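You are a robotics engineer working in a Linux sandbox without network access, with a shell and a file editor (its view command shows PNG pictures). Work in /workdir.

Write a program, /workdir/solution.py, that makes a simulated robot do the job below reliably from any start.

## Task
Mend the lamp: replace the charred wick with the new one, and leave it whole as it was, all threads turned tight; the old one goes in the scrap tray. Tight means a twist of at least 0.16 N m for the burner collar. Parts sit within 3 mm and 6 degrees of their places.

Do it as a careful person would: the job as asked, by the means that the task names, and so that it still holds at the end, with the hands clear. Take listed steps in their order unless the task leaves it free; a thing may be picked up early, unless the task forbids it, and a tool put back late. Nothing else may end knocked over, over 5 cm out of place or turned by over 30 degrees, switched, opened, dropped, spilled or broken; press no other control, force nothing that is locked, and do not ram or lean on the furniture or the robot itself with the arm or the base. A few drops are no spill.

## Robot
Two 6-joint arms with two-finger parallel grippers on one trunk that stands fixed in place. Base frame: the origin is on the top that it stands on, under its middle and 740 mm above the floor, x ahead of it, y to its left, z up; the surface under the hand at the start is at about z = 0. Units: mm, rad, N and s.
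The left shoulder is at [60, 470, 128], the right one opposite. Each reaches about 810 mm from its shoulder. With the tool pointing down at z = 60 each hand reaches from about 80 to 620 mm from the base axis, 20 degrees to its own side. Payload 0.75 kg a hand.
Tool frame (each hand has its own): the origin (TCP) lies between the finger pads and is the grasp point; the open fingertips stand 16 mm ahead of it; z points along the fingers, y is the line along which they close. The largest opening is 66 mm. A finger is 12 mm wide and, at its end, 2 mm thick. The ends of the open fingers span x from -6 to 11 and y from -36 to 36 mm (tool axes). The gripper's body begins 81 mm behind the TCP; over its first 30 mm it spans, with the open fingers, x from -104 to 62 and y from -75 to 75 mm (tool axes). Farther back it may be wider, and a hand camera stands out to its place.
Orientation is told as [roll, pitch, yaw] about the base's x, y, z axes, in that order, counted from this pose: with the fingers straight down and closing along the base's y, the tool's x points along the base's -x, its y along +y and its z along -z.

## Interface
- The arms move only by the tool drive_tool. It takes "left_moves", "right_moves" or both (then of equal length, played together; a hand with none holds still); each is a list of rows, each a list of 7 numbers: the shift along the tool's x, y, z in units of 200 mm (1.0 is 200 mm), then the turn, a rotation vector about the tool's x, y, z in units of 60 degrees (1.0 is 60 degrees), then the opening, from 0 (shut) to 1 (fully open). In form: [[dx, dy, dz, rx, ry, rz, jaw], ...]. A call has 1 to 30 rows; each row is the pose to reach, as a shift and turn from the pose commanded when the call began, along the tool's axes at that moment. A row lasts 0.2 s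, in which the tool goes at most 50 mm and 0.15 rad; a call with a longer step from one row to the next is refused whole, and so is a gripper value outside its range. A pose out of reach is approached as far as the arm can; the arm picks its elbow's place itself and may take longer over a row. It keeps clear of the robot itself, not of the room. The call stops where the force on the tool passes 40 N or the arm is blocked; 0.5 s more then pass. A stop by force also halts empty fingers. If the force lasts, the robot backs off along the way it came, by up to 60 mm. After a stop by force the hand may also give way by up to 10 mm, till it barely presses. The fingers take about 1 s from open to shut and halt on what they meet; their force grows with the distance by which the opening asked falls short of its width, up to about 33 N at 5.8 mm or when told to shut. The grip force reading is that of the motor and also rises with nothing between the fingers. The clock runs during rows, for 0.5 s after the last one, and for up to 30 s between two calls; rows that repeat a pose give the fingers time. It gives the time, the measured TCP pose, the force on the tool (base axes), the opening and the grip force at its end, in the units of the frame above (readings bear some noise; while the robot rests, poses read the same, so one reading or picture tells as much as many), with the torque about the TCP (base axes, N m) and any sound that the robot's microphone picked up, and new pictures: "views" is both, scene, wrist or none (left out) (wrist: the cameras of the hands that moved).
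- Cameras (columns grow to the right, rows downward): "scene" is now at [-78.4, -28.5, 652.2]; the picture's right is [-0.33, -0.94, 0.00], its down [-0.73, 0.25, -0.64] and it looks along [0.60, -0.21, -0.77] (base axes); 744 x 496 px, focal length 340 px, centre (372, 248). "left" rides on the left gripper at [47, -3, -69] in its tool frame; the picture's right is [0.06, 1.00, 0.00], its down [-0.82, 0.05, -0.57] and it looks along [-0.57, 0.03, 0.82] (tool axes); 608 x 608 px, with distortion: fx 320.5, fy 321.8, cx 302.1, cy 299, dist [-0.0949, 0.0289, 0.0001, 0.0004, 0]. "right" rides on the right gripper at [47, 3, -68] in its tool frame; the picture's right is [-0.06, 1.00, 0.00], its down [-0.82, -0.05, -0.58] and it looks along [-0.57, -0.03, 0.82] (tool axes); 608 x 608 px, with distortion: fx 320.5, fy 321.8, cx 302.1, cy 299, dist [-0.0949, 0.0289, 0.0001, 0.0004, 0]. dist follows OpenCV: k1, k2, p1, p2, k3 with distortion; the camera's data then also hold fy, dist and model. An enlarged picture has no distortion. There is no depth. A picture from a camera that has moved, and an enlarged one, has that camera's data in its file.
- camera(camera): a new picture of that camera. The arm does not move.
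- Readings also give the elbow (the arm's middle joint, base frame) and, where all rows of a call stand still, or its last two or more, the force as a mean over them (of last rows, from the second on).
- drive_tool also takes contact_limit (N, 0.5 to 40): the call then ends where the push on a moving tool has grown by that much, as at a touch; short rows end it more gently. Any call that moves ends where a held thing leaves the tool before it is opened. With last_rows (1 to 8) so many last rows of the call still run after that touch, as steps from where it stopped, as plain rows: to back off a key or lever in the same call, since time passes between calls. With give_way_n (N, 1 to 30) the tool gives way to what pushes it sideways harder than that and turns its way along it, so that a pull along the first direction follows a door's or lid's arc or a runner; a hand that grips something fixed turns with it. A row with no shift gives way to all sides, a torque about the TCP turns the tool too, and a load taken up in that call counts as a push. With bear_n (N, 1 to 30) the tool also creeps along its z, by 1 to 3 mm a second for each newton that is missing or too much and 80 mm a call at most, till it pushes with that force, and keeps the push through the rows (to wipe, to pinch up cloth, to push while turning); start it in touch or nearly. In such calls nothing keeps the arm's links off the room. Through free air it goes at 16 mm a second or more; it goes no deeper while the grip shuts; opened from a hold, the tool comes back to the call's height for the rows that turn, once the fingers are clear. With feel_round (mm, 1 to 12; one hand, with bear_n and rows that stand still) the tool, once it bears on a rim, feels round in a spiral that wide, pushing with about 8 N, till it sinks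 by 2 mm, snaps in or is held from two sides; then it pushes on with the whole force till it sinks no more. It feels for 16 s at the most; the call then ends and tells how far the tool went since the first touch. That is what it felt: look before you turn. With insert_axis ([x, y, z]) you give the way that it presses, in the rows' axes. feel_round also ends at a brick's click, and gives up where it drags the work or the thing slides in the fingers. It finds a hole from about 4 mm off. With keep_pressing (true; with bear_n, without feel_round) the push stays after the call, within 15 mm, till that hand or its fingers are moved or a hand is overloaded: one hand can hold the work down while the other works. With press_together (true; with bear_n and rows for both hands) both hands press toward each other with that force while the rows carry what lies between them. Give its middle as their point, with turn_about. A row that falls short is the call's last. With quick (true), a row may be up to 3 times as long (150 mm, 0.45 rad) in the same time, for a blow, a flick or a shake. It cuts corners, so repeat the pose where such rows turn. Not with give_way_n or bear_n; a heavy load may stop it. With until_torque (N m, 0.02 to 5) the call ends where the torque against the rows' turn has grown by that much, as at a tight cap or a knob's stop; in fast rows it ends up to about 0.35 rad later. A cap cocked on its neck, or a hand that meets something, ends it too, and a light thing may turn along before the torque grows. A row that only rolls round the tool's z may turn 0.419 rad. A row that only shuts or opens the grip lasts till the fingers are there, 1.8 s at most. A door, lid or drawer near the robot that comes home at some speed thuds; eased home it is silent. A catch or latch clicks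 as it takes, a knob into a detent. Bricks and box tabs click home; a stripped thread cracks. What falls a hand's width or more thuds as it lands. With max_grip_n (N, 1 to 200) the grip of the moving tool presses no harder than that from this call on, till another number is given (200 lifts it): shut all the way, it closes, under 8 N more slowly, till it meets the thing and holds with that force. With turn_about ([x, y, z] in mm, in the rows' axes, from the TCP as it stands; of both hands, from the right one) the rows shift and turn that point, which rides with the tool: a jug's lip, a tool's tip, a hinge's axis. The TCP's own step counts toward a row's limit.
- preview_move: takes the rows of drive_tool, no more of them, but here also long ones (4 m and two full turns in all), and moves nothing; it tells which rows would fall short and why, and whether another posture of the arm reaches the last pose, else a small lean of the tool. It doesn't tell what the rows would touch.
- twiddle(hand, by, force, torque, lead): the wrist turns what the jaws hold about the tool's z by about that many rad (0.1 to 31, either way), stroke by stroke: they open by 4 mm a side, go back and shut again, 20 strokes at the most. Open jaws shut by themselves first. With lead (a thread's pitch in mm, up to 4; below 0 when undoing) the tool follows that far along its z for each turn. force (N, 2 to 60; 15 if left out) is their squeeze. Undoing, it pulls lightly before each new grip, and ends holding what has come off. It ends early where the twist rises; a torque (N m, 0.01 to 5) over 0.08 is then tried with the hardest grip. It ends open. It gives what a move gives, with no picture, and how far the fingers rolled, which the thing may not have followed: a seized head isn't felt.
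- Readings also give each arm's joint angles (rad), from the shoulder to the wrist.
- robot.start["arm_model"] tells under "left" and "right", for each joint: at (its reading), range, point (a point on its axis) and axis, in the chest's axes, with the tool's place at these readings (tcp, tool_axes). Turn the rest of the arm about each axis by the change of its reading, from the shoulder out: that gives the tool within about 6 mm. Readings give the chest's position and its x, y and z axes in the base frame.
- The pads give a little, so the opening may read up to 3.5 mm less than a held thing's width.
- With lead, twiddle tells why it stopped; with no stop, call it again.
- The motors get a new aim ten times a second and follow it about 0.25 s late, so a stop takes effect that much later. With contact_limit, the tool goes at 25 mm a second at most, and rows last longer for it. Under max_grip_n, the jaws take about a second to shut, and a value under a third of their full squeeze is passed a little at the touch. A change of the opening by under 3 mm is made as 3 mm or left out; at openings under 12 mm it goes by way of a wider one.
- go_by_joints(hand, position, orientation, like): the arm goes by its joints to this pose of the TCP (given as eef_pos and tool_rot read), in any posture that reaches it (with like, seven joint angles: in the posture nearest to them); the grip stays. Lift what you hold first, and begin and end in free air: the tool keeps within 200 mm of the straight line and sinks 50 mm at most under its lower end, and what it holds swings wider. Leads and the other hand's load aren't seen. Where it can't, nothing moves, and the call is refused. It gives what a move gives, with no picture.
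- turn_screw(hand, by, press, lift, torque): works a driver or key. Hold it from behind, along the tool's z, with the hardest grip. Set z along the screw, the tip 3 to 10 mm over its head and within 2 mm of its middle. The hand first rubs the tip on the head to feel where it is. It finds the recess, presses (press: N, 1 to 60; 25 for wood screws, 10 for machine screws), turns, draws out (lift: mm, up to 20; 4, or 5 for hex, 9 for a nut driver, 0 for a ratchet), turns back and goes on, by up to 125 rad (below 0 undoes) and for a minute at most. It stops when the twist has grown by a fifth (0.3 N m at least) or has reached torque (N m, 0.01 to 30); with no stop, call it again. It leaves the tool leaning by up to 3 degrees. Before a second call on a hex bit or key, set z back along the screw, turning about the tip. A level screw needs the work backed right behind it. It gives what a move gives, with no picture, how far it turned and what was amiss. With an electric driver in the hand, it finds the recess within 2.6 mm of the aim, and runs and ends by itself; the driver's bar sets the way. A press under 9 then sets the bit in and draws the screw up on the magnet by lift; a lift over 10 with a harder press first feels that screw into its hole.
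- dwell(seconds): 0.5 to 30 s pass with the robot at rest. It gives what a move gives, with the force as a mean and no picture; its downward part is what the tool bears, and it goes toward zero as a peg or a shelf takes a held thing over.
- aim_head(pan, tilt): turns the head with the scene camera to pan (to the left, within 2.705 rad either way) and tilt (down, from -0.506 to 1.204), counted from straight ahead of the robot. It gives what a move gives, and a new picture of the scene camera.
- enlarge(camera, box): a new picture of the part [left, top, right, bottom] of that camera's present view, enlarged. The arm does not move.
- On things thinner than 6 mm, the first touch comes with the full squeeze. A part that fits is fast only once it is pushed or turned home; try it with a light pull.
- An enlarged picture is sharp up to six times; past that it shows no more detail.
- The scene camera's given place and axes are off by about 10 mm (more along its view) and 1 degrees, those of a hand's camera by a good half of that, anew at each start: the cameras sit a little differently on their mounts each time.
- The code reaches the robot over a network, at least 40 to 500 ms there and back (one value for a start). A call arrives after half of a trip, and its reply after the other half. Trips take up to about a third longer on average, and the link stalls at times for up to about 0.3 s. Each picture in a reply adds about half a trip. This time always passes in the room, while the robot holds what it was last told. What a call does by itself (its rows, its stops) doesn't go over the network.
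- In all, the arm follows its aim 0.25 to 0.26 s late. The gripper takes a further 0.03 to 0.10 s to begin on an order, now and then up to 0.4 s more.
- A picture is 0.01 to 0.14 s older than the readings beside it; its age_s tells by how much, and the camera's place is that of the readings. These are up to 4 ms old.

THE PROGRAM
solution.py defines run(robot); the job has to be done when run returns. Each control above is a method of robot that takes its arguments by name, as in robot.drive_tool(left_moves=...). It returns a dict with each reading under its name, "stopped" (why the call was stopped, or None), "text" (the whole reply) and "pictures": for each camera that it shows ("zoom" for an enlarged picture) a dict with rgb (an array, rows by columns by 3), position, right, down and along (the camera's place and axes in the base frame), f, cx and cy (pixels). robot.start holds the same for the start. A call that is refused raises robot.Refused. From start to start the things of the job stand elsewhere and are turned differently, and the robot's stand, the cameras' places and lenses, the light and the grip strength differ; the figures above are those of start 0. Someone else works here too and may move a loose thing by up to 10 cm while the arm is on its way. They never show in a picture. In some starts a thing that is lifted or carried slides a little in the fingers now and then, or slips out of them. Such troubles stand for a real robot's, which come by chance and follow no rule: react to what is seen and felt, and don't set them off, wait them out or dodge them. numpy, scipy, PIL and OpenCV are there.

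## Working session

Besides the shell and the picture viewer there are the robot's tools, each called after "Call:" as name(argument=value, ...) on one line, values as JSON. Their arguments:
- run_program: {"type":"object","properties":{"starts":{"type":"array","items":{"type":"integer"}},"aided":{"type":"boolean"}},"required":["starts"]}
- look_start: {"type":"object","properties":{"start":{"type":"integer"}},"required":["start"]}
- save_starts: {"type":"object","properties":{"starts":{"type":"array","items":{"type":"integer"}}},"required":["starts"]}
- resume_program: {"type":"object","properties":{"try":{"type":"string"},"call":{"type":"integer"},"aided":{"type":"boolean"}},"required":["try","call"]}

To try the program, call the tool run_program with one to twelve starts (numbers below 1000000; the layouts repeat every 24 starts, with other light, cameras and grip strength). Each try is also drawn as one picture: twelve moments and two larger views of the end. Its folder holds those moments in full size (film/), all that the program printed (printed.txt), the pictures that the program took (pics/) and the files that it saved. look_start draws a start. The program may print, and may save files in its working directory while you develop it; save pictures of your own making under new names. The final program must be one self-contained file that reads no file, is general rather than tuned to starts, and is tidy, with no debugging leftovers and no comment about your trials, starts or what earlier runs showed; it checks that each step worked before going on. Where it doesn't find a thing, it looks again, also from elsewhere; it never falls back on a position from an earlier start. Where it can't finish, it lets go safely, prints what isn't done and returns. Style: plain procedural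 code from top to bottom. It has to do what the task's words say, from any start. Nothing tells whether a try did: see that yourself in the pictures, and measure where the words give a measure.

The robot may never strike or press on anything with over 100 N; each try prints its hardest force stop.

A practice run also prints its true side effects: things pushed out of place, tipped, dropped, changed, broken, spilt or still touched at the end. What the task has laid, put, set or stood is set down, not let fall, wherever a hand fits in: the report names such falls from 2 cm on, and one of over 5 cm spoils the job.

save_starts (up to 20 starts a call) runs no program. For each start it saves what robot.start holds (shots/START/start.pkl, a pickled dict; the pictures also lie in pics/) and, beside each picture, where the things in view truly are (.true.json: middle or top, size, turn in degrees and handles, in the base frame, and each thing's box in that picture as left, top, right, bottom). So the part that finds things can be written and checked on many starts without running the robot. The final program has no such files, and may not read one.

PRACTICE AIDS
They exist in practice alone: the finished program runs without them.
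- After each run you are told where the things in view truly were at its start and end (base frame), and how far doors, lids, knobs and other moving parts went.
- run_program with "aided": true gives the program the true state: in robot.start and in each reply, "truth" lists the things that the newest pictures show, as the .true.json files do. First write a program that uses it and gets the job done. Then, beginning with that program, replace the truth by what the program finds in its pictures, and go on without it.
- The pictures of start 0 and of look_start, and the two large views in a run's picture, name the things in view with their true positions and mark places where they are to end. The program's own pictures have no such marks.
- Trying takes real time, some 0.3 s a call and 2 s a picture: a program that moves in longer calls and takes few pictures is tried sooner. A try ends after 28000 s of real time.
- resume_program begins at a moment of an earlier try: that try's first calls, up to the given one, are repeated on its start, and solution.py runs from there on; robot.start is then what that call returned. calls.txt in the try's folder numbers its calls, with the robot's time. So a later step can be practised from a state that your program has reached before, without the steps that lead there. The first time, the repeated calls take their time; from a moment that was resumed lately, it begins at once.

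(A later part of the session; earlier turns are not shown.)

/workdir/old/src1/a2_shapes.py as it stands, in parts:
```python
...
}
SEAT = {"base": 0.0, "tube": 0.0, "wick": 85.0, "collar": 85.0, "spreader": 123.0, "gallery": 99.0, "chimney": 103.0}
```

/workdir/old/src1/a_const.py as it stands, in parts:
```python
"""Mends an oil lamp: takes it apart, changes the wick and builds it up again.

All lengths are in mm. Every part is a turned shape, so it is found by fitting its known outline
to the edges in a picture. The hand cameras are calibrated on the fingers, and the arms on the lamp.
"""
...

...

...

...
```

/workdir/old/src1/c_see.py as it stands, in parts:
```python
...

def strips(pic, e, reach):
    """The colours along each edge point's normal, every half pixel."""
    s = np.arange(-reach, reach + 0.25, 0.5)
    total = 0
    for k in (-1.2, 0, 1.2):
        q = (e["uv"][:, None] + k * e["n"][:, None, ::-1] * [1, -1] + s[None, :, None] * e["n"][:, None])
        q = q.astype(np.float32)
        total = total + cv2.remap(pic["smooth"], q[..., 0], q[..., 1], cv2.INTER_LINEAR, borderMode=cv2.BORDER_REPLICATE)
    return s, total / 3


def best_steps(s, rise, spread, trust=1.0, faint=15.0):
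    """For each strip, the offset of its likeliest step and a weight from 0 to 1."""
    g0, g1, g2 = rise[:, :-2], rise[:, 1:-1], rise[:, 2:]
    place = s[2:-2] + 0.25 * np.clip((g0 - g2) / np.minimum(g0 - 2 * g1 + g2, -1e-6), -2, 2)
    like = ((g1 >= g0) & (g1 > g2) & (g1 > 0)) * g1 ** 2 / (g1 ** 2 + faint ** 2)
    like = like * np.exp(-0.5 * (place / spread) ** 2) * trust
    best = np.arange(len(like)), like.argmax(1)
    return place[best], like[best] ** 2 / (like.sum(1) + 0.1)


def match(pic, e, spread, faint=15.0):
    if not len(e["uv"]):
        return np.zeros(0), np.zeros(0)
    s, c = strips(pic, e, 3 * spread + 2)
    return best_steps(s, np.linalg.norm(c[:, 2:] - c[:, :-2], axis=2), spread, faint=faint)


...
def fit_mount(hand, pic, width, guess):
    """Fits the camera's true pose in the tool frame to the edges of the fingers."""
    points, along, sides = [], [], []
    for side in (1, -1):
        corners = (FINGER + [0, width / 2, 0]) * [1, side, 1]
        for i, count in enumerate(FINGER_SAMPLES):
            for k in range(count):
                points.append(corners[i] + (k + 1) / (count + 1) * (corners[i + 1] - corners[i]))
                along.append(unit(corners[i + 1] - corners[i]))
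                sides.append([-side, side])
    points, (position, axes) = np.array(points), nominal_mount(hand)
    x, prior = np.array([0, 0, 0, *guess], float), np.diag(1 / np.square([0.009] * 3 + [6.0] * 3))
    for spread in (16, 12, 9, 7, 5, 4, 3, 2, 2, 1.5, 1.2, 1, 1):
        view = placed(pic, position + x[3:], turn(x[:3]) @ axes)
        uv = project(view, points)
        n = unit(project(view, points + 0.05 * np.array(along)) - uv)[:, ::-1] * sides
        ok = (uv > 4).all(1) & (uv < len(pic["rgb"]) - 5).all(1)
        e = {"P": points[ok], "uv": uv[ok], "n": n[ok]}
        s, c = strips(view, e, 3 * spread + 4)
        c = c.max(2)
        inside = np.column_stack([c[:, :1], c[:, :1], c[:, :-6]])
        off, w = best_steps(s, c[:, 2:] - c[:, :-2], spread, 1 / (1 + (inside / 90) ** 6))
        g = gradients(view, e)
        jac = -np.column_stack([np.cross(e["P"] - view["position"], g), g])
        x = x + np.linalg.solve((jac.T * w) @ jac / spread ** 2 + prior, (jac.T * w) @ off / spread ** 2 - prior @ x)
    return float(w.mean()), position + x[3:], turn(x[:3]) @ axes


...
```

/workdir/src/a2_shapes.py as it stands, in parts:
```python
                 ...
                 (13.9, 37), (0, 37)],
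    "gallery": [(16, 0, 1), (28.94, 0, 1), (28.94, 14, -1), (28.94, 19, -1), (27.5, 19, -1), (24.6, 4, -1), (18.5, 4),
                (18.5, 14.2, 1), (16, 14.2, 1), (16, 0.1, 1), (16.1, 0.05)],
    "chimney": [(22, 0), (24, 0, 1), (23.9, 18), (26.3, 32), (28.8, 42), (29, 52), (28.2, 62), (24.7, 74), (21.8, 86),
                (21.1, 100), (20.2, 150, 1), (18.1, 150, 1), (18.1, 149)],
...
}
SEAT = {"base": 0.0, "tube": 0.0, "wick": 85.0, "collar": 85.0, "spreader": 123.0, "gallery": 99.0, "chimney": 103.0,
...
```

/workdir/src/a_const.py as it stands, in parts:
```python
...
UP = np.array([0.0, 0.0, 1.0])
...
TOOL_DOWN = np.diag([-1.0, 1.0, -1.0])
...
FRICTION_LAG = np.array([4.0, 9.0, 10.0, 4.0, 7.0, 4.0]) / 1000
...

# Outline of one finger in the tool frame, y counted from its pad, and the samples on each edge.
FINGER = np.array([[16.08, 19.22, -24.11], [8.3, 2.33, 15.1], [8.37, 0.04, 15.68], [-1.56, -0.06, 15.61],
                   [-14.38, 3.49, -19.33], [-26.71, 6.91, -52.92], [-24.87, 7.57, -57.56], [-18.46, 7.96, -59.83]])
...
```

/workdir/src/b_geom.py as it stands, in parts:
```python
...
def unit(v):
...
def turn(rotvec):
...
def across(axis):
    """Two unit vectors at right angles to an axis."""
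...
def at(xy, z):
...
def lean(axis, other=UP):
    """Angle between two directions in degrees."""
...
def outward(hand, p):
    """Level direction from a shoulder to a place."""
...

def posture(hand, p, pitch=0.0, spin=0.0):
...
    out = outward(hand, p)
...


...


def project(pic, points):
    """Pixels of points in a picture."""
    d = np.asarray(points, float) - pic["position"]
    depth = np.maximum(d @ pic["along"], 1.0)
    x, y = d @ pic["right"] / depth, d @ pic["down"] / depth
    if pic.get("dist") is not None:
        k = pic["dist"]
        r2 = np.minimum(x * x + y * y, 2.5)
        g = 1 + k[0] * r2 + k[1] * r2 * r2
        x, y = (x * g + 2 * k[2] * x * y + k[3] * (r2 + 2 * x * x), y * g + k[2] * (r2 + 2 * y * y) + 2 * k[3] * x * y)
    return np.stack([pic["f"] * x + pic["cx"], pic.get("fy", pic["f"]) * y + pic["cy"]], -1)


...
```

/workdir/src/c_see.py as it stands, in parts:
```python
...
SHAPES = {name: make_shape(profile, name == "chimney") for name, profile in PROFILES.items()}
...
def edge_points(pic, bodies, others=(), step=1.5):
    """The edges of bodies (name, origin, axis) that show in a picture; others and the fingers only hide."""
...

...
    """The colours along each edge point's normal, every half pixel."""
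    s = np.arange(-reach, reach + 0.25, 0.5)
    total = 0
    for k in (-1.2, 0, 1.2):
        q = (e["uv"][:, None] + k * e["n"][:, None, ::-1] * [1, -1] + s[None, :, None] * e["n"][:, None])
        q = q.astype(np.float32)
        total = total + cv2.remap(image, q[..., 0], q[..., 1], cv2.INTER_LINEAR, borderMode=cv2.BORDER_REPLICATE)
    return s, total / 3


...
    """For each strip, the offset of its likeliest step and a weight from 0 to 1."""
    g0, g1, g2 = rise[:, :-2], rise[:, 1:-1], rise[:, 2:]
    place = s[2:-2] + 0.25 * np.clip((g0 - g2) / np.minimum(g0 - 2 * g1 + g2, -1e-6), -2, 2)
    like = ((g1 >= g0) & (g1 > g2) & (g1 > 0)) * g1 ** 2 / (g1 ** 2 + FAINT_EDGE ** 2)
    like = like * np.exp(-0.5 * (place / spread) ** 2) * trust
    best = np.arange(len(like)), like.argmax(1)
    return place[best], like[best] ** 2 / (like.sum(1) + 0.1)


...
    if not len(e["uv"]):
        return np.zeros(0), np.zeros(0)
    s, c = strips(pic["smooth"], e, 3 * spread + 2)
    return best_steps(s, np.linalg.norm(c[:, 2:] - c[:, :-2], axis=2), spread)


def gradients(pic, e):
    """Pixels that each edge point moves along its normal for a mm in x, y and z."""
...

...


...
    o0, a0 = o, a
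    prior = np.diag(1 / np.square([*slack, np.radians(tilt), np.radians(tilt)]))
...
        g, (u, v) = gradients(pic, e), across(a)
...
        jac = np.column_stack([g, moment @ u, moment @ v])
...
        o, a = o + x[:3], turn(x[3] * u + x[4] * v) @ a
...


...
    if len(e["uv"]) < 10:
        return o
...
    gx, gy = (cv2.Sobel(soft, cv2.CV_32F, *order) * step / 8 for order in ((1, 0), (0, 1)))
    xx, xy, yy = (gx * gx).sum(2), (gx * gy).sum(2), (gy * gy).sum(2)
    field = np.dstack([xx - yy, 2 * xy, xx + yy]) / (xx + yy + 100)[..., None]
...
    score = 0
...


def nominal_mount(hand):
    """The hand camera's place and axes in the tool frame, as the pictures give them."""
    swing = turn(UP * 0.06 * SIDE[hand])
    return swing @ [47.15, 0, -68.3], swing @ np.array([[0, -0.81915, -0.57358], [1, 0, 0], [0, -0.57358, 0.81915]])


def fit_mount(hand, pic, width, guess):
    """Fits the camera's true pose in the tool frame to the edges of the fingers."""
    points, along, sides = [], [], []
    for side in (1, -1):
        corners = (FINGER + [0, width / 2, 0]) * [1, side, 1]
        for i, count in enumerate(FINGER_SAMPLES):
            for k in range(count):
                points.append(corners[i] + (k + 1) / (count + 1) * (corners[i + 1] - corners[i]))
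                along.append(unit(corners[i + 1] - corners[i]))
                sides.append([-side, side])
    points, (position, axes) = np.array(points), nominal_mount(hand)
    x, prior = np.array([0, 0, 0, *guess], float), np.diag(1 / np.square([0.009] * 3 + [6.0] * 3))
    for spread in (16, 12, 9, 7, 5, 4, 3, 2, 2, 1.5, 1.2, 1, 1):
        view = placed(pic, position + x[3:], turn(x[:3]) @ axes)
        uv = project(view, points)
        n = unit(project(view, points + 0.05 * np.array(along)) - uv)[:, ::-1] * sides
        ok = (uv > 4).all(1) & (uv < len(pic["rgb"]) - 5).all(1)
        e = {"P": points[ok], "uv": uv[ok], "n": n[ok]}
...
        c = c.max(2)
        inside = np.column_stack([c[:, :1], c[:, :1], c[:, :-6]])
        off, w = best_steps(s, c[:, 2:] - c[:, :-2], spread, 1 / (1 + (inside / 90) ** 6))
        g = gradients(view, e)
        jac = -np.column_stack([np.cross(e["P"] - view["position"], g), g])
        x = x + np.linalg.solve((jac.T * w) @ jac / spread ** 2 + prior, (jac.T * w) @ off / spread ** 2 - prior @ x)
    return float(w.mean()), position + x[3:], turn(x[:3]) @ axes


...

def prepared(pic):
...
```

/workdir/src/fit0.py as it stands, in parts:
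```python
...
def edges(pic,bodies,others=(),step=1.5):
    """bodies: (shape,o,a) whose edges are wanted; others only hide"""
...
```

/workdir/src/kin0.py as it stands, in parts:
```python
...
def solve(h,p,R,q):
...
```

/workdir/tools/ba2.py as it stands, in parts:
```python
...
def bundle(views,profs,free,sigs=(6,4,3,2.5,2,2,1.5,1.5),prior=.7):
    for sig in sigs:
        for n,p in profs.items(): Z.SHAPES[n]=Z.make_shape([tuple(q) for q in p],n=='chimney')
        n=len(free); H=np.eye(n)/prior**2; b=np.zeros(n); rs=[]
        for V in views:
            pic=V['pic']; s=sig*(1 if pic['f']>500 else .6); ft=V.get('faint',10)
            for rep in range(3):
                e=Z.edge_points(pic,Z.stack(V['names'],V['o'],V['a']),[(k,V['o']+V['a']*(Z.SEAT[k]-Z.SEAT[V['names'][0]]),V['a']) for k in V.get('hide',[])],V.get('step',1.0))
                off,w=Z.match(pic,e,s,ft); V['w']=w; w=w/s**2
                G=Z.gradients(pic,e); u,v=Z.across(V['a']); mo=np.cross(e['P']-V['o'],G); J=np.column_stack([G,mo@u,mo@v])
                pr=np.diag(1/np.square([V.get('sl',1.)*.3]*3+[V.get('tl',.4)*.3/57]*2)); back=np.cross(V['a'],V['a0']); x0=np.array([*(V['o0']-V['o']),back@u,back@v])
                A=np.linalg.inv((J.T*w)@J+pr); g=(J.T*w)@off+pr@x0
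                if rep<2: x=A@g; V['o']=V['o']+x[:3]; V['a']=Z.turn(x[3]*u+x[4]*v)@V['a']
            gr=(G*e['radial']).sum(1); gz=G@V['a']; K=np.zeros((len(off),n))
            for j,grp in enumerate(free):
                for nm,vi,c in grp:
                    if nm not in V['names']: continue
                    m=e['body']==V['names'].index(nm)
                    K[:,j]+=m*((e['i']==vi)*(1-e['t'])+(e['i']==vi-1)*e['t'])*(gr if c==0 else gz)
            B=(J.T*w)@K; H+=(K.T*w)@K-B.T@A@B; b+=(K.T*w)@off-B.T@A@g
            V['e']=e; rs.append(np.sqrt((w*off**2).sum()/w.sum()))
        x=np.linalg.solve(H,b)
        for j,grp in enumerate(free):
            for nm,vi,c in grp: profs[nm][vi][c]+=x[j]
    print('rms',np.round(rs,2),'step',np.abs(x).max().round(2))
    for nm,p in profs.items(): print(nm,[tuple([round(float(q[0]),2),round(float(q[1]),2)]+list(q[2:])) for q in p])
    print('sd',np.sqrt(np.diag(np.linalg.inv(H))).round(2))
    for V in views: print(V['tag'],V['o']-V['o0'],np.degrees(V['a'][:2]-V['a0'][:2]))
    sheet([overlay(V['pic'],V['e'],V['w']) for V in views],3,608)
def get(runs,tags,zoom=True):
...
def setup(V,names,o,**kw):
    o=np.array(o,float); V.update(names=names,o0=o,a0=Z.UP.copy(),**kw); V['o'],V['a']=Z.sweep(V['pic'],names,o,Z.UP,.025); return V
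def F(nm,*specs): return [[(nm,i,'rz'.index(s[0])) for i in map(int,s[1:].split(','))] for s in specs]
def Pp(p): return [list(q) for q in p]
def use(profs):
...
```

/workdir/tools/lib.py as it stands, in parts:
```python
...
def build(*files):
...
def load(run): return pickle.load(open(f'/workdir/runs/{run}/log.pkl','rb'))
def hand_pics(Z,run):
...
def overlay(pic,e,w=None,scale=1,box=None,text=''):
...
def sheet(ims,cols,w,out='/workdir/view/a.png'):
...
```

View /workdir/view/a.png

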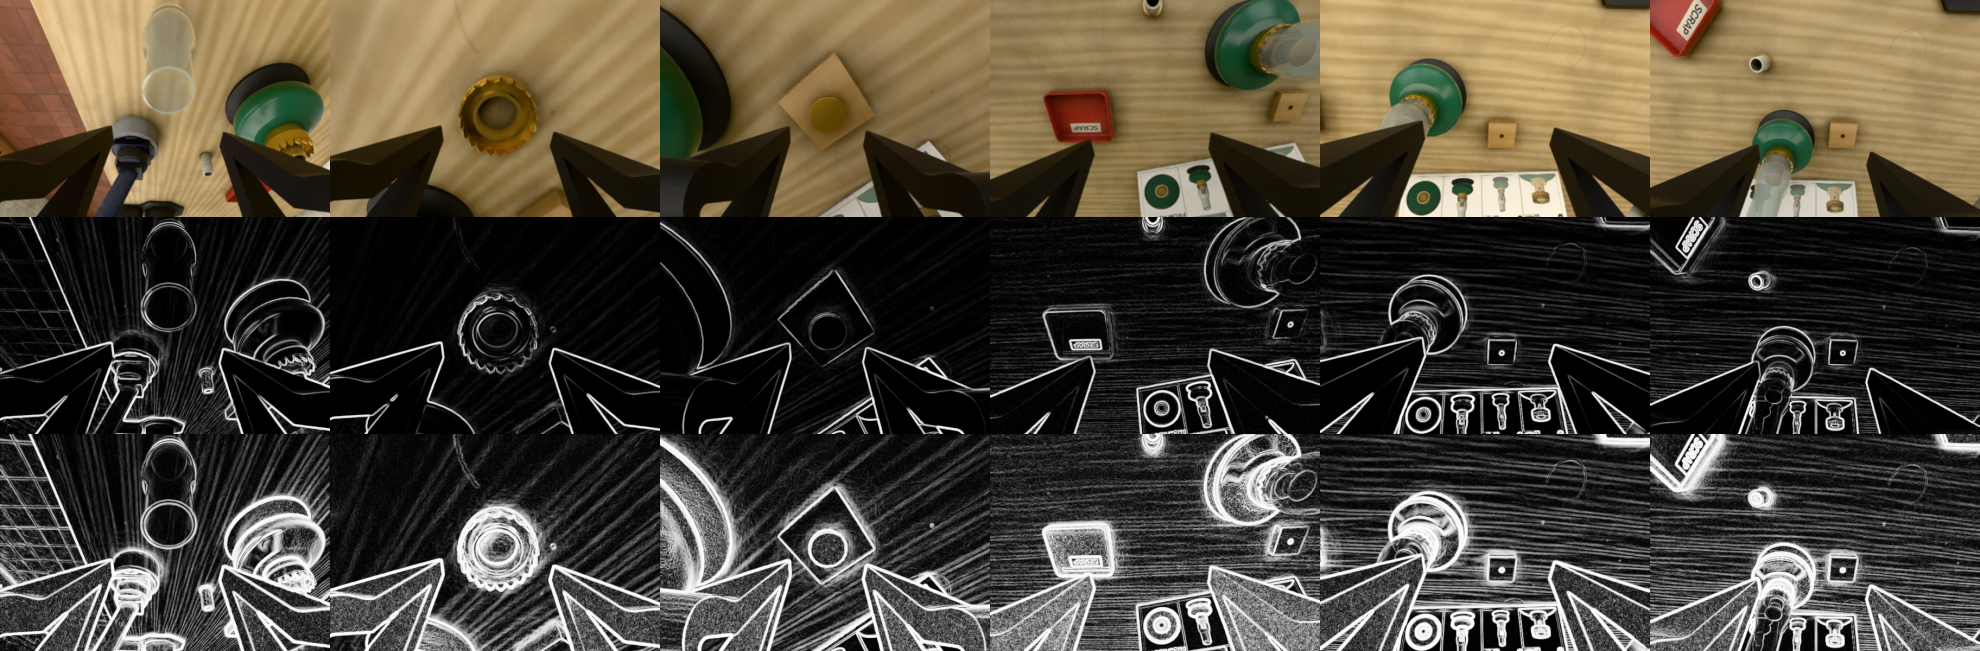

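```bash
cd /workdir; mkdir -p old; cp -r src old/src1; python3 - <<'E'
import re
s=open('src/b_geom.py').read()
a=s.index('def posture'); b=s.index('def project')
s=s[:a]+'''def posture(hand, p, pitch=0.0, spin=0.0):
    """Tool axes at a place: fingers down, pitched away from the shoulder, then spun about the vertical (degrees)."""
    out = outward(hand, p)
    return turn(UP * (np.arctan2(out[1], out[0]) + np.radians(spin))) @ turn([0, -np.radians(pitch), 0]) @ TOOL_DOWN


def swing_onto(a, b):
    """The shortest turn that takes one direction to another."""
    return turn(unit(np.cross(a, b)) * np.radians(lean(a, b)))


'''+s[b:]
open('src/b_geom.py','w').write(s)

s=open('src/c_see.py').read()
a=s.index('def stack'); b=s.index('def nominal_mount')
s=s[:a]+'''def stack(shapes, o, a):
    """Bodies for shapes that sit on one another as they do on the lamp; o is the first one's origin."""
    return [(shape, o + a * (SEAT[shape] - SEAT[shapes[0]]), a) for shape in shapes]


def refine(pic, shapes, o, a, others=(), slack=(30, 30, 30), tilt=6.0, spreads=(4, 3, 2, 1.2)):
    """Fits the pose of a stack of shapes. slack (mm) and tilt (degrees) say how far the first guess may be off."""
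    o0, a0 = o, a
    prior = np.diag(0.1 / np.square([*slack, np.radians(tilt), np.radians(tilt)])) * 10
    for spread in np.repeat(spreads, 2) * max(1.0, pic["f"] / 800):
        e = edge_points(pic, stack(shapes, o, a), others)
        off, w = match(pic, e, spread)
        g, (u, v) = gradients(pic, e), across(a)
        moment, back = np.cross(e["P"] - o, g), np.cross(a, a0)
        jac = np.column_stack([g, moment @ u, moment @ v])
        weighted = jac.T * w / spread ** 2
        x = np.linalg.solve(weighted @ jac + prior, weighted @ off + prior @ [*(o0 - o), back @ u, back @ v])
        o, a = o + x[:3], turn(x[3] * u + x[4] * v) @ a
    return SimpleNamespace(o=o, a=a, quality=float(w.sum() / max(len(w), 20)), edges=e, weights=w)


def sweep(pic, shapes, o, a, reach, others=()):
    """The origin, on its level and within about reach (mm), at which a stack's outline meets most edges."""
    e = edge_points(pic, stack(shapes, o, a), others, 2.5)
    if len(e["uv"]) < 10:
        return o
    scale = pic["f"] / np.linalg.norm(e["P"].mean(0) - pic["position"])
    step = max(1.0, 0.7 * scale, reach * scale / 30)
    soft = cv2.GaussianBlur(pic["smooth"], (0, 0), step * 0.6)
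    gx, gy = (cv2.Sobel(soft, cv2.CV_32F, *order) * step / 8 for order in ((1, 0), (0, 1)))
    xx, xy, yy = (gx * gx).sum(2), (gx * gy).sum(2), (gy * gy).sum(2)
    field = np.dstack([xx - yy, 2 * xy, xx + yy]) / (xx + yy + 100)[..., None]
    ticks = np.arange(-reach, reach + 0.01, step / scale)
    shifts = np.stack(np.meshgrid(ticks, ticks, 0.0), -1).reshape(-1, 3)
    score = 0
    for point, n in zip(e["P"], e["n"]):
        x, y = np.clip(project(pic, point + shifts) + 0.5, 0, [len(xx[0]) - 1, len(xx) - 1]).astype(int).T
        score = score + np.maximum(field[y, x] @ [n[0] ** 2 - n[1] ** 2, 2 * n[0] * n[1], -0.3], 0)
    return o + shifts[score.argmax()]


'''.replace("np.diag(0.1 / np.square([*slack, np.radians(tilt), np.radians(tilt)])) * 10","np.diag(1 / np.square([*slack, np.radians(tilt), np.radians(tilt)]))")+s[b:]
s=s.replace('''def strips(pic, e, reach):''','''def strips(image, e, reach):''').replace('cv2.remap(pic["smooth"], q[..., 0], q[..., 1], cv2.INTER_LINEAR, borderMode=cv2.BORDER_REPLICATE)','cv2.remap(image, q[..., 0], q[..., 1], cv2.INTER_LINEAR, borderMode=cv2.BORDER_REPLICATE)')
s=s.replace('def match(pic, e, spread, faint=15.0):','def match(pic, e, spread):').replace('strips(pic, e, 3 * spread + 2)','strips(pic["smooth"], e, 3 * spread + 2)').replace('spread, faint=faint)','spread)')
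s=s.replace('def best_steps(s, rise, spread, trust=1.0, faint=15.0):','def best_steps(s, rise, spread, trust=1.0):').replace('faint ** 2','FAINT_EDGE ** 2')
s=s.replace('s, c = strips(view, e, 3 * spread + 4)','s, c = strips(pic["soft"], e, 3 * spread + 4)')
s=s[:s.index('def prepared')]+'''def prepared(pic):
    """Adds to a picture the table's colour and an image in which changes of hue count for more than wood grain."""
    soft = cv2.GaussianBlur(pic["rgb"].astype(np.float32), (0, 0), 0.7)
    r, g, b = soft[::4, ::4].reshape(-1, 3).T
    wooden = (r > 1.2 * b) & (r < 2.5 * b) & (r > 0.98 * g) & (r < 1.45 * g) & (r > 60)
    wood = np.median(np.column_stack([r, g, b])[wooden], 0) if wooden.sum() > 200 else np.array([170.0, 135, 85])
    smooth = np.log(soft + 0.45 * wood.mean()) @ EDGE_COLOURS
    return dict(pic, soft=soft, wood=wood, smooth=smooth.astype(np.float32))
'''
open('src/c_see.py','w').write(s)
s=open('src/a_const.py').read()
s=s.replace('''
# Outline of one finger''','''FAINT_EDGE = 15.0
EDGE_COLOURS = 200 * np.array([[0.48, 0.53, 0.70], [-0.72, -0.21, 0.66], [0.50, -0.82, 0.28]]).T * [0.9, 2.5, 2.5]

# Outline of one finger''')
open('src/a_const.py','w').write(s)
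s=open('src/a2_shapes.py').read()
s=s.replace('''(18.1, 149)],
''','''(18.1, 149)],
    "block": [(0, 0, -1), (29, 0, -1), (29, 24, -1), (4.5, 24, 1), (4.5, 4, -1), (0, 4)],
''').replace('"chimney": 103.0}','"chimney": 103.0,\n        "block": 0.0}')
open('src/a2_shapes.py','w').write(s)
E
cat > tools/t10.py <<'E'
from lib import *
Z=build('a_const.py','a2_shapes.py','b_geom.py','c_see.py','d_arm.py')
import time
N={'gallery':'chimney gallery','spreader':'flame spreader','chimney':'glass chimney','collar':'burner collar','wick':'charred wick','block':'spreader block'}
ims=[]
for run in ('007_start1','012_start1'):
  for V in hand_pics(Z,run):
    if V['zoom']: continue
    for n in N:
        if n in V['tag'].split() and V['tag'].split()[0] in('lift','low','parked','grip','near') or (n=='block' and V['tag'] in('low spreader','over gallery')):
            c=np.array(V['truth'][N[n]]['centre'],float); o=c-[0,0,Z.SHAPES[n].top/2]; t=time.time()
            oth=[]
            if n=='gallery' and V['tag'][:4] in('near','grip'): oth=[(k,Z.at(c,Z.SEAT[k]),Z.UP) for k in('spreader','wick','collar')]
            o1=Z.sweep(V['pic'],[n],o+[7,-9,0],Z.UP,20,oth); t1=time.time()
            f=Z.refine(V['pic'],[n],o1,Z.UP,oth,(5,5,2),2)
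            print(V['tag'],n,o1-o,f.o-o,np.degrees(f.a[:2]),'q %.2f'%f.quality,len(f.weights),'%.2f %.2f'%(t1-t,time.time()-t1))
            u=f.edges['uv']; m=(u.min(0)+u.max(0))/2; r=(u.max(0)-u.min(0)).max()/2+12; m=np.clip(m,r,608-r)
            ims.append(overlay(V['pic'],f.edges,f.weights,3,[*(m-r),*(m+r)],V['tag']))
sheet(ims,7,280)
E
cd tools; python3 t10.py
```

```text
grip chimney chimney [ 1.  -0.3  0. ] [-0.87  0.81  0.93] [0.56 0.07] q 0.37 384 0.10 0.03
lift chimney chimney [1.  0.4 0. ] [-0.12  0.61  0.04] [0.35 0.1 ] q 0.28 384 0.09 0.03
low chimney chimney [-1.1 -2.4  0. ] [-2.43 -0.22  1.22] [ 0.69 -0.23] q 0.35 384 0.07 0.03
parked chimney chimney [-0.4 -1.   0. ] [-0.9  -0.71  0.5 ] [0.17 0.12] q 0.35 455 0.08 0.03
over gallery block [-1.74  1.02  0.  ] [-1.51  1.46  0.22] [-0.11 -0.17] q 0.86 24 0.03 0.01
near gallery gallery [-0.4  1.1  0. ] [ 0.09  0.61 -2.5 ] [-0.88 -0.3 ] q 0.63 147 0.05 0.03
grip gallery gallery [ 0.3 -1.   0. ] [-0.09 -1.06  4.19] [-1.69  2.45] q 0.40 138 0.04 0.02
lift gallery gallery [0.3 1.1 0. ] [ 0.44  0.79 -2.07] [-0.45  0.73] q 0.56 247 0.07 0.02
low gallery gallery [-1.1 -0.3  0. ] [-0.43 -1.29 -2.44] [-0.19  0.73] q 0.55 247 0.06 0.02
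parked gallery gallery [-1.1  0.4  0. ] [-0.73 -0.19 -2.78] [0.34 0.1 ] q 0.53 249 0.06 0.02
grip spreader spreader [-0.4  1.1  0. ] [-1.16  0.75  0.02] [0.59 0.74] q 0.68 51 0.05 0.01
lift spreader spreader [0.3 1.1 0. ] [-0.6   0.83  0.06] [0.42 0.92] q 0.66 51 0.05 0.01
low spreader spreader [-1.1  1.8  0. ] [-1.84  1.57 -1.23] [ 3.18 -0.91] q 0.60 62 0.05 0.01
low spreader block [-1.1  1.1  0. ] [-0.99  0.98  1.31] [-0.32  0.24] q 0.50 24 0.04 0.01
parked spreader spreader [-1.1  1.8  0. ] [-0.95  1.4  -2.25] [ 0.29 -0.39] q 0.72 70 0.04 0.01
grip wick wick [-0.4  0.4  0. ] [ 0.08  0.35 -2.1 ] [ 0.69 -0.79] q 0.49 194 0.06 0.02
lift wick wick [-0.4  0.4  0. ] [-0.4   0.78 -1.52] [ 1.03 -0.56] q 0.55 194 0.05 0.02
parked wick wick [-1.8  1.8  0. ] [-1.1   1.45 -4.45] [ 1.4  -0.38] q 0.59 258 0.06 0.02
grip spreader spreader [-0.4  0.4  0. ] [ 0.28  0.49 -1.44] [ 0.19 -0.6 ] q 0.58 60 0.04 0.01
```

View /workdir/view/a.png

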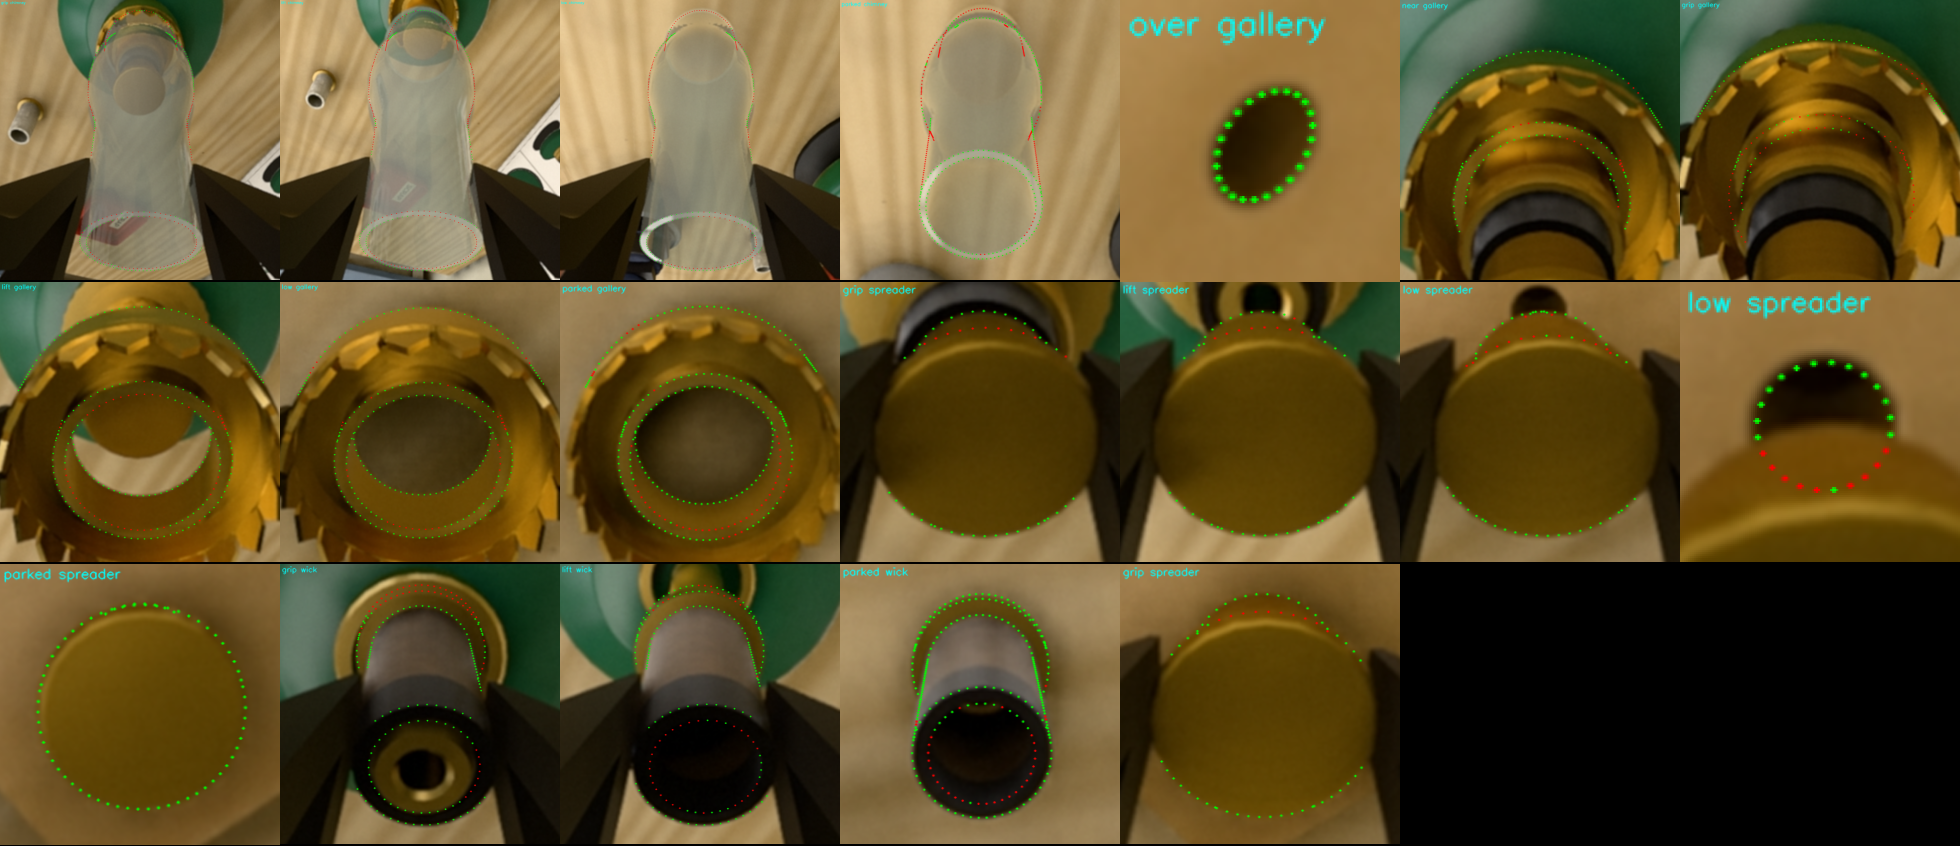

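```bash
cd /workdir/tools; cat > t11.py <<'E'
from lib import *
Z=build('a_const.py','a2_shapes.py','b_geom.py','c_see.py','d_arm.py')
N={'gallery':'chimney gallery','spreader':'flame spreader','chimney':'glass chimney','collar':'burner collar','wick':'charred wick','new':'new wick','tube':'oil lamp base'}
items=[]
for run in ('007_start1','010_start1','012_start1'):
  for V in hand_pics(Z,run):
    if V['zoom']: continue
    t=V['tag']
    n={'lift gallery':'gallery','low gallery':'gallery','parked gallery':'gallery','wide gallery':'gallery','parked spreader':'spreader','lift spreader':'spreader','wide spreader in block':'spreader','wide old wick':'wick','wide new wick':'new','wide tube':'tube','wide collar':'collar','lift wick':'wick','parked wick':'wick'}.get(t)
    if not n or (run=='010_start1' and n in('wick','collar','tube')): continue
    items.append((n,V))
items.sort(key=lambda x:x[0])
for n,V in items:
    out=[]
    for pw in (0,1,1.5,2.2):
        pic=dict(V['pic'])
        if pw:
            s=cv2.GaussianBlur((pic['rgb']/pic['wood']).astype(np.float32)**pw,(0,0),.7)/pw*.7
            pic['smooth']=(s@Z.EDGE_COLOURS).astype(np.float32)
        sh={'new':['wick'],'tube':['base','tube']}.get(n,[n])
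        c=np.array(V['truth'][N[n]]['centre'],float); o=c-[0,0,Z.SHAPES[sh[-1]].top/2]
        if o[2]<2: o[2]=0
        f=Z.refine(pic,sh,Z.sweep(pic,sh,o,Z.UP,5),Z.UP,[],(5,5,5),1)
        out.append('%5.1f q%.2f'%(f.o[2]-o[2],f.quality))
    print('%-24s'%V['tag'],' | '.join(out))
E
python3 t11.py
```

```text
wide collar               -0.3 q0.55 |  -0.1 q0.46 |   0.2 q0.34 |   0.4 q0.24
wide collar               -1.1 q0.57 |  -0.7 q0.50 |  -0.5 q0.41 |  -0.2 q0.28
wide collar               -0.4 q0.60 |  -0.1 q0.55 |   0.2 q0.47 |   0.4 q0.38
lift gallery              -2.1 q0.56 |  -2.2 q0.46 |  -2.2 q0.37 |  -2.2 q0.26
low gallery               -2.4 q0.55 |  -2.4 q0.41 |  -2.4 q0.31 |  -2.3 q0.18
parked gallery            -2.9 q0.53 |  -2.7 q0.41 |  -2.5 q0.31 |  -2.4 q0.18
wide gallery              -2.1 q0.56 |  -2.0 q0.46 |  -1.9 q0.40 |  -1.9 q0.32
wide gallery              -2.6 q0.63 |  -2.5 q0.49 |  -2.3 q0.34 |  -2.3 q0.21
wide gallery              -2.3 q0.67 |  -2.3 q0.57 |  -2.1 q0.45 |  -2.3 q0.36
wide new wick             -1.2 q0.65 |  -1.4 q0.67 |  -1.5 q0.65 |  -1.7 q0.62
wide new wick             -0.3 q0.64 |  -0.3 q0.63 |  -0.4 q0.57 |  -0.4 q0.51
wide new wick              0.6 q0.61 |   1.1 q0.61 |   1.1 q0.57 |   1.2 q0.52
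lift spreader              0.1 q0.66 |   0.2 q0.62 |   0.4 q0.53 |   0.2 q0.40
parked spreader           -2.6 q0.72 |  -2.1 q0.55 |  -3.0 q0.33 |  -1.6 q0.24
wide spreader in block    -2.3 q0.75 |  -1.9 q0.61 |  -2.5 q0.37 |  -2.4 q0.27
wide spreader in block    -3.0 q0.55 |  -2.2 q0.38 |  -3.7 q0.19 |  -0.6 q0.10
wide spreader in block    -1.7 q0.50 |  -1.0 q0.44 |  -0.4 q0.36 |  -0.0 q0.29
wide tube                 -0.4 q0.71 |   0.4 q0.72 |   0.7 q0.65 |   1.1 q0.51
wide tube                 -0.9 q0.68 |  -0.1 q0.65 |   0.4 q0.57 |   0.8 q0.43
wide tube                  0.7 q0.68 |   1.0 q0.65 |   1.1 q0.55 |   1.3 q0.41
lift wick                 -1.5 q0.55 |  -1.5 q0.49 |  -1.3 q0.40 |  -1.0 q0.28
parked wick               -4.3 q0.59 |  -3.2 q0.59 |  -2.7 q0.52 |  -2.3 q0.41
wide old wick             -4.2 q0.60 |  -3.2 q0.60 |  -2.7 q0.54 |  -2.3 q0.45
wide old wick             -2.8 q0.60 |  -2.0 q0.50 |  -1.6 q0.37 |  -1.0 q0.24
wide old wick             -1.0 q0.66 |  -0.5 q0.60 |  -0.2 q0.51 |   0.1 q0.39
```

```bash
cd /workdir; sed -i 's/np.log(soft + 0.45 \* wood.mean())/np.log(soft + 0.8 * wood.mean())/' src/c_see.py; sed -i 's/EDGE_COLOURS = 200 \*/EDGE_COLOURS = 290 */' src/a_const.py; cd tools; python3 - <<'E'
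s=open('ba2.py').read()
s=s.replace('Z.match(pic,e,s,ft)','Z.match(pic,e,s)').replace("V['o'],V['a']=Z.sweep(V['pic'],names,o,Z.UP,.025)","V['o'],V['a']=Z.sweep(V['pic'],names,o,Z.UP,4),Z.UP.copy()")
open('ba2.py','w').write(s)
E
cat > b2.py <<'E'
from ba2 import *
profs={'gallery':Pp([(16,0,1),(28.5,0,1),(28.5,14,-1),(28.5,19,-1),(27.5,19,-1),(24.6,4,-1),(18.5,4),(18.5,14.2,1),(16,14.2,1),(16,.1,1),(16.1,.05)])}
use(profs); vs=[setup(V,['gallery'],(215.5,270.7,0),sl=.7) for V in get(['010_start1'],['gallery'])+get(['010_start1'],['wide gallery'],False)+get(['007_start1'],['parked gallery'],False)]
for V in get(['007_start1'],['lift gallery','low gallery'],False): vs.append(setup(V,['gallery'],np.array(V['truth']['chimney gallery']['centre'])-[0,0,12],sl=1.5,tl=2))
bundle(vs,profs,F('gallery','r1','r2,3','r6,7','z7,8','r8','r9,0'),sigs=(4,3,2.5,2,2,1.5,1.5))
E
python3 b2.py
```

```text
rms [0.64 0.42 0.41 0.37 0.34 0.35 0.36 0.39 0.31] step 0.15
gallery [(15.9, 0.0, 1), (29.06, 0.0, 1), (28.98, 14.0, -1), (28.98, 19.0, -1), (27.5, 19.0, -1), (24.6, 4.0, -1), (18.6, 4.0), (18.6, 14.15, 1), (15.95, 14.15, 1), (15.9, 0.1, 1), (16.1, 0.05)]
sd [0.03 0.04 0.02 0.04 0.02 0.02]
gallery [-0.11  0.37  0.18] [ 0.07 -0.09]
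gallery [ 0.3  -0.19  0.18] [0.02 0.01]
gallery [-0.07 -0.11  0.33] [0.14 0.09]
wide gallery [-0.27  0.37  0.11] [ 0.02 -0.09]
wide gallery [ 0.19 -0.31  0.1 ] [-0.04  0.03]
wide gallery [ 0.12 -0.3   0.17] [0.   0.02]
parked gallery [-0.15  0.11 -0.22] [0.   0.03]
lift gallery [0.5  0.72 0.31] [-0.4  0.7]
low gallery [-0.37 -1.32  0.02] [-0.3   0.75]
```

View /workdir/view/a.png

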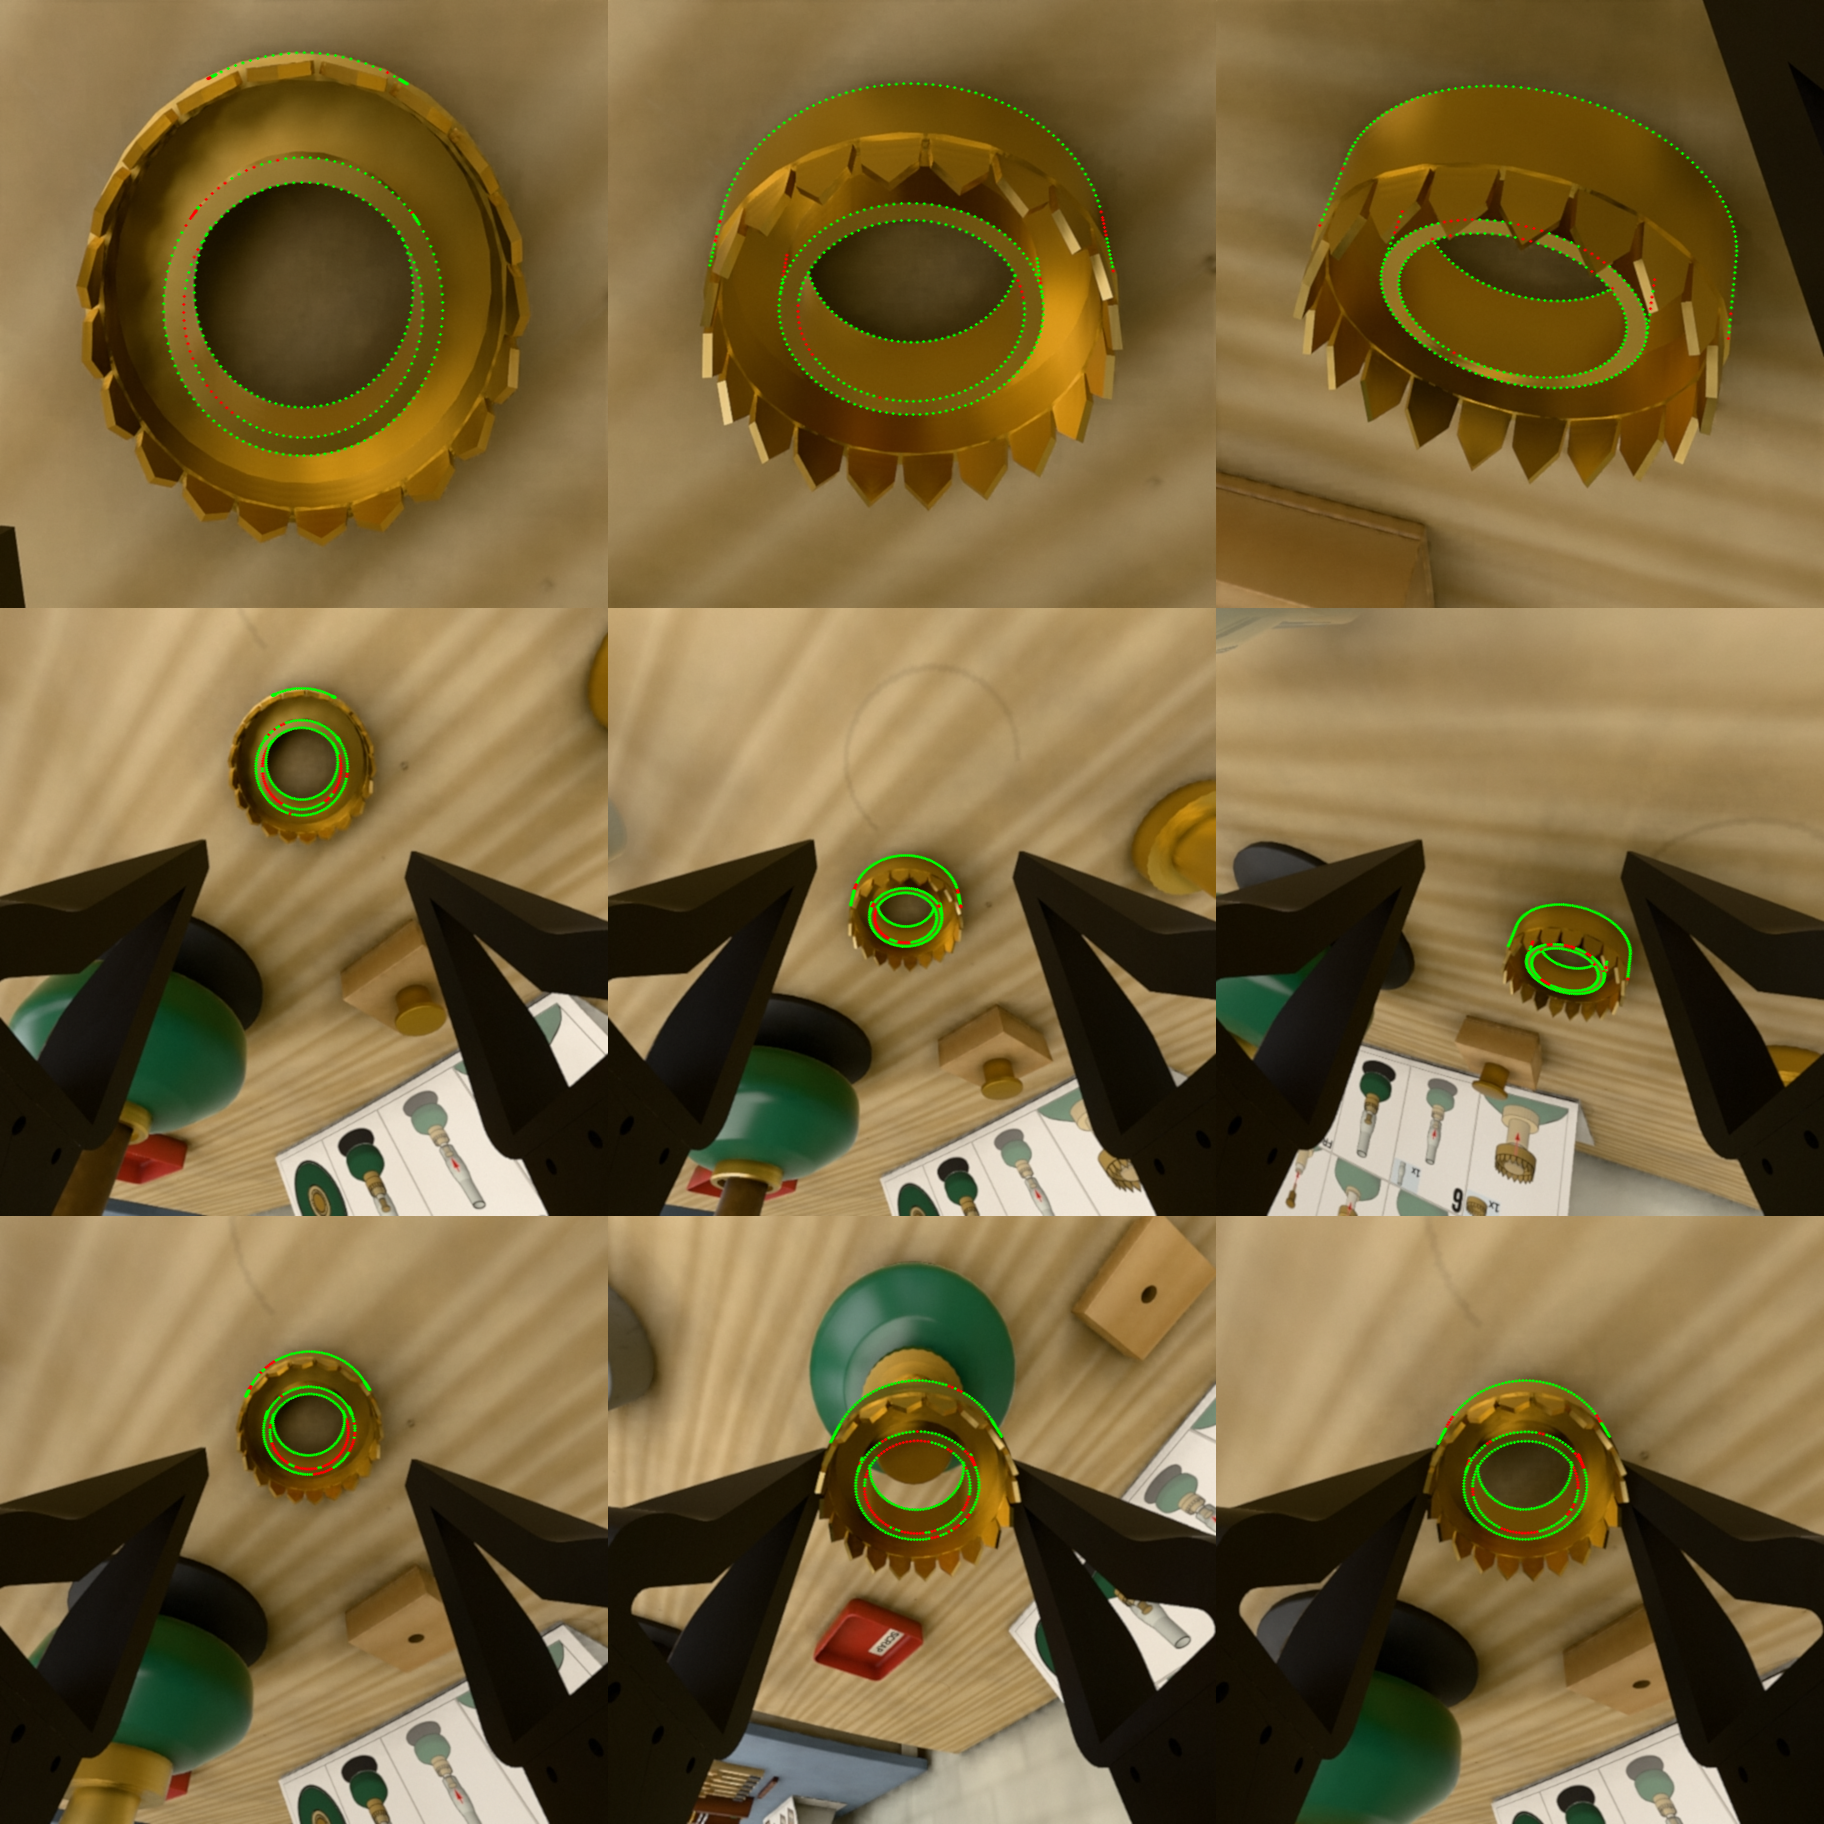

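```bash
cd /workdir; sed -i 's/(16, 0, 1), (28.94, 0, 1), (28.94, 14, -1), (28.94, 19, -1), (27.5, 19, -1), (24.6, 4, -1), (18.5, 4),/(16, 0, 1), (29, 0, 1), (29, 14, -1), (29, 19, -1), (27.5, 19, -1), (24.6, 4, -1), (18.6, 4),/; s/(18.5, 14.2, 1), (16, 14.2, 1)/(18.6, 14.15, 1), (16, 14.15, 1)/' src/a2_shapes.py; cd tools; cat >> lib.py <<'E'
def shot(s):
    import json
    th={}
    for c in ('scene','left','right'):
        for t in json.load(open(f'/workdir/shots/{s}/pics/000_{c}.true.json'))['things']:
            if 'centre' in t: th[t['name']]=t
    return pickle.load(open(f'/workdir/shots/{s}/start.pkl','rb')),th
E
cat > t12.py <<'E'
from lib import *
Z=build('a_const.py','a2_shapes.py','b_geom.py','c_see.py','d_arm.py')
def maps(pic):
    r,g,b=np.moveaxis(np.log((pic['soft']+8)/(pic['wood']+8)),2,0)
    f=lambda x:cv2.applyColorMap(np.clip(128+x*128,0,255).astype(np.uint8),cv2.COLORMAP_JET)[...,::-1]
    return [pic['rgb'],f(r-g),f(r-b),f((r+g+b)/3/1.5)]
P=[Z.prepared(shot(s)[0]['pictures']['scene']) for s in (21,22)]
L=load('007_start1'); P.append(Z.prepared([e for e in L if e['tag']=='bare collar' and 'zoom' in e['pics']][0]['pics']['zoom']))
P.append(Z.prepared([e for e in L if e['tag']=='parked chimney' and 'zoom' in e['pics']][0]['pics']['zoom']))
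ims=[m for p in P for m in maps(p)]
bar=cv2.applyColorMap(np.tile(np.linspace(0,255,744).astype(np.uint8),(20,1)),cv2.COLORMAP_JET)[...,::-1]
ims[1]=ims[1].copy(); ims[1][:20]=bar
sheet(ims,4,490)
# leaflet
for s in (0,3,12,22):
    d,th=shot(s); print(th['lamp leaflet'])
E
python3 t12.py
```

```text
{'name': 'lamp leaflet', 'centre': [596.0, -1.0, 133.0], 'size': [420.0, 193.0, 265.0], 'yaw': -99.0, 'tilt': 0, 'foot_top_z': [0.0, 265.0], 'box': [244, 280, 583, 527]}
{'name': 'lamp leaflet', 'centre': [631.0, 149.0, 133.0], 'size': [420.0, 193.0, 265.0], 'yaw': -92.0, 'tilt': 0, 'foot_top_z': [0.0, 265.0], 'box': [573, 273, 616, 304]}
{'name': 'lamp leaflet', 'centre': [627.0, 238.0, 133.0], 'size': [420.0, 193.0, 265.0], 'yaw': -79.0, 'tilt': 0, 'foot_top_z': [0.0, 265.0], 'box': [606, 297, 616, 328]}
{'name': 'lamp leaflet', 'centre': [595.0, 222.0, 133.0], 'size': [420.0, 193.0, 265.0], 'yaw': -83.0, 'tilt': 0, 'foot_top_z': [0.0, 265.0], 'box': [354, 283, 615, 556]}
```

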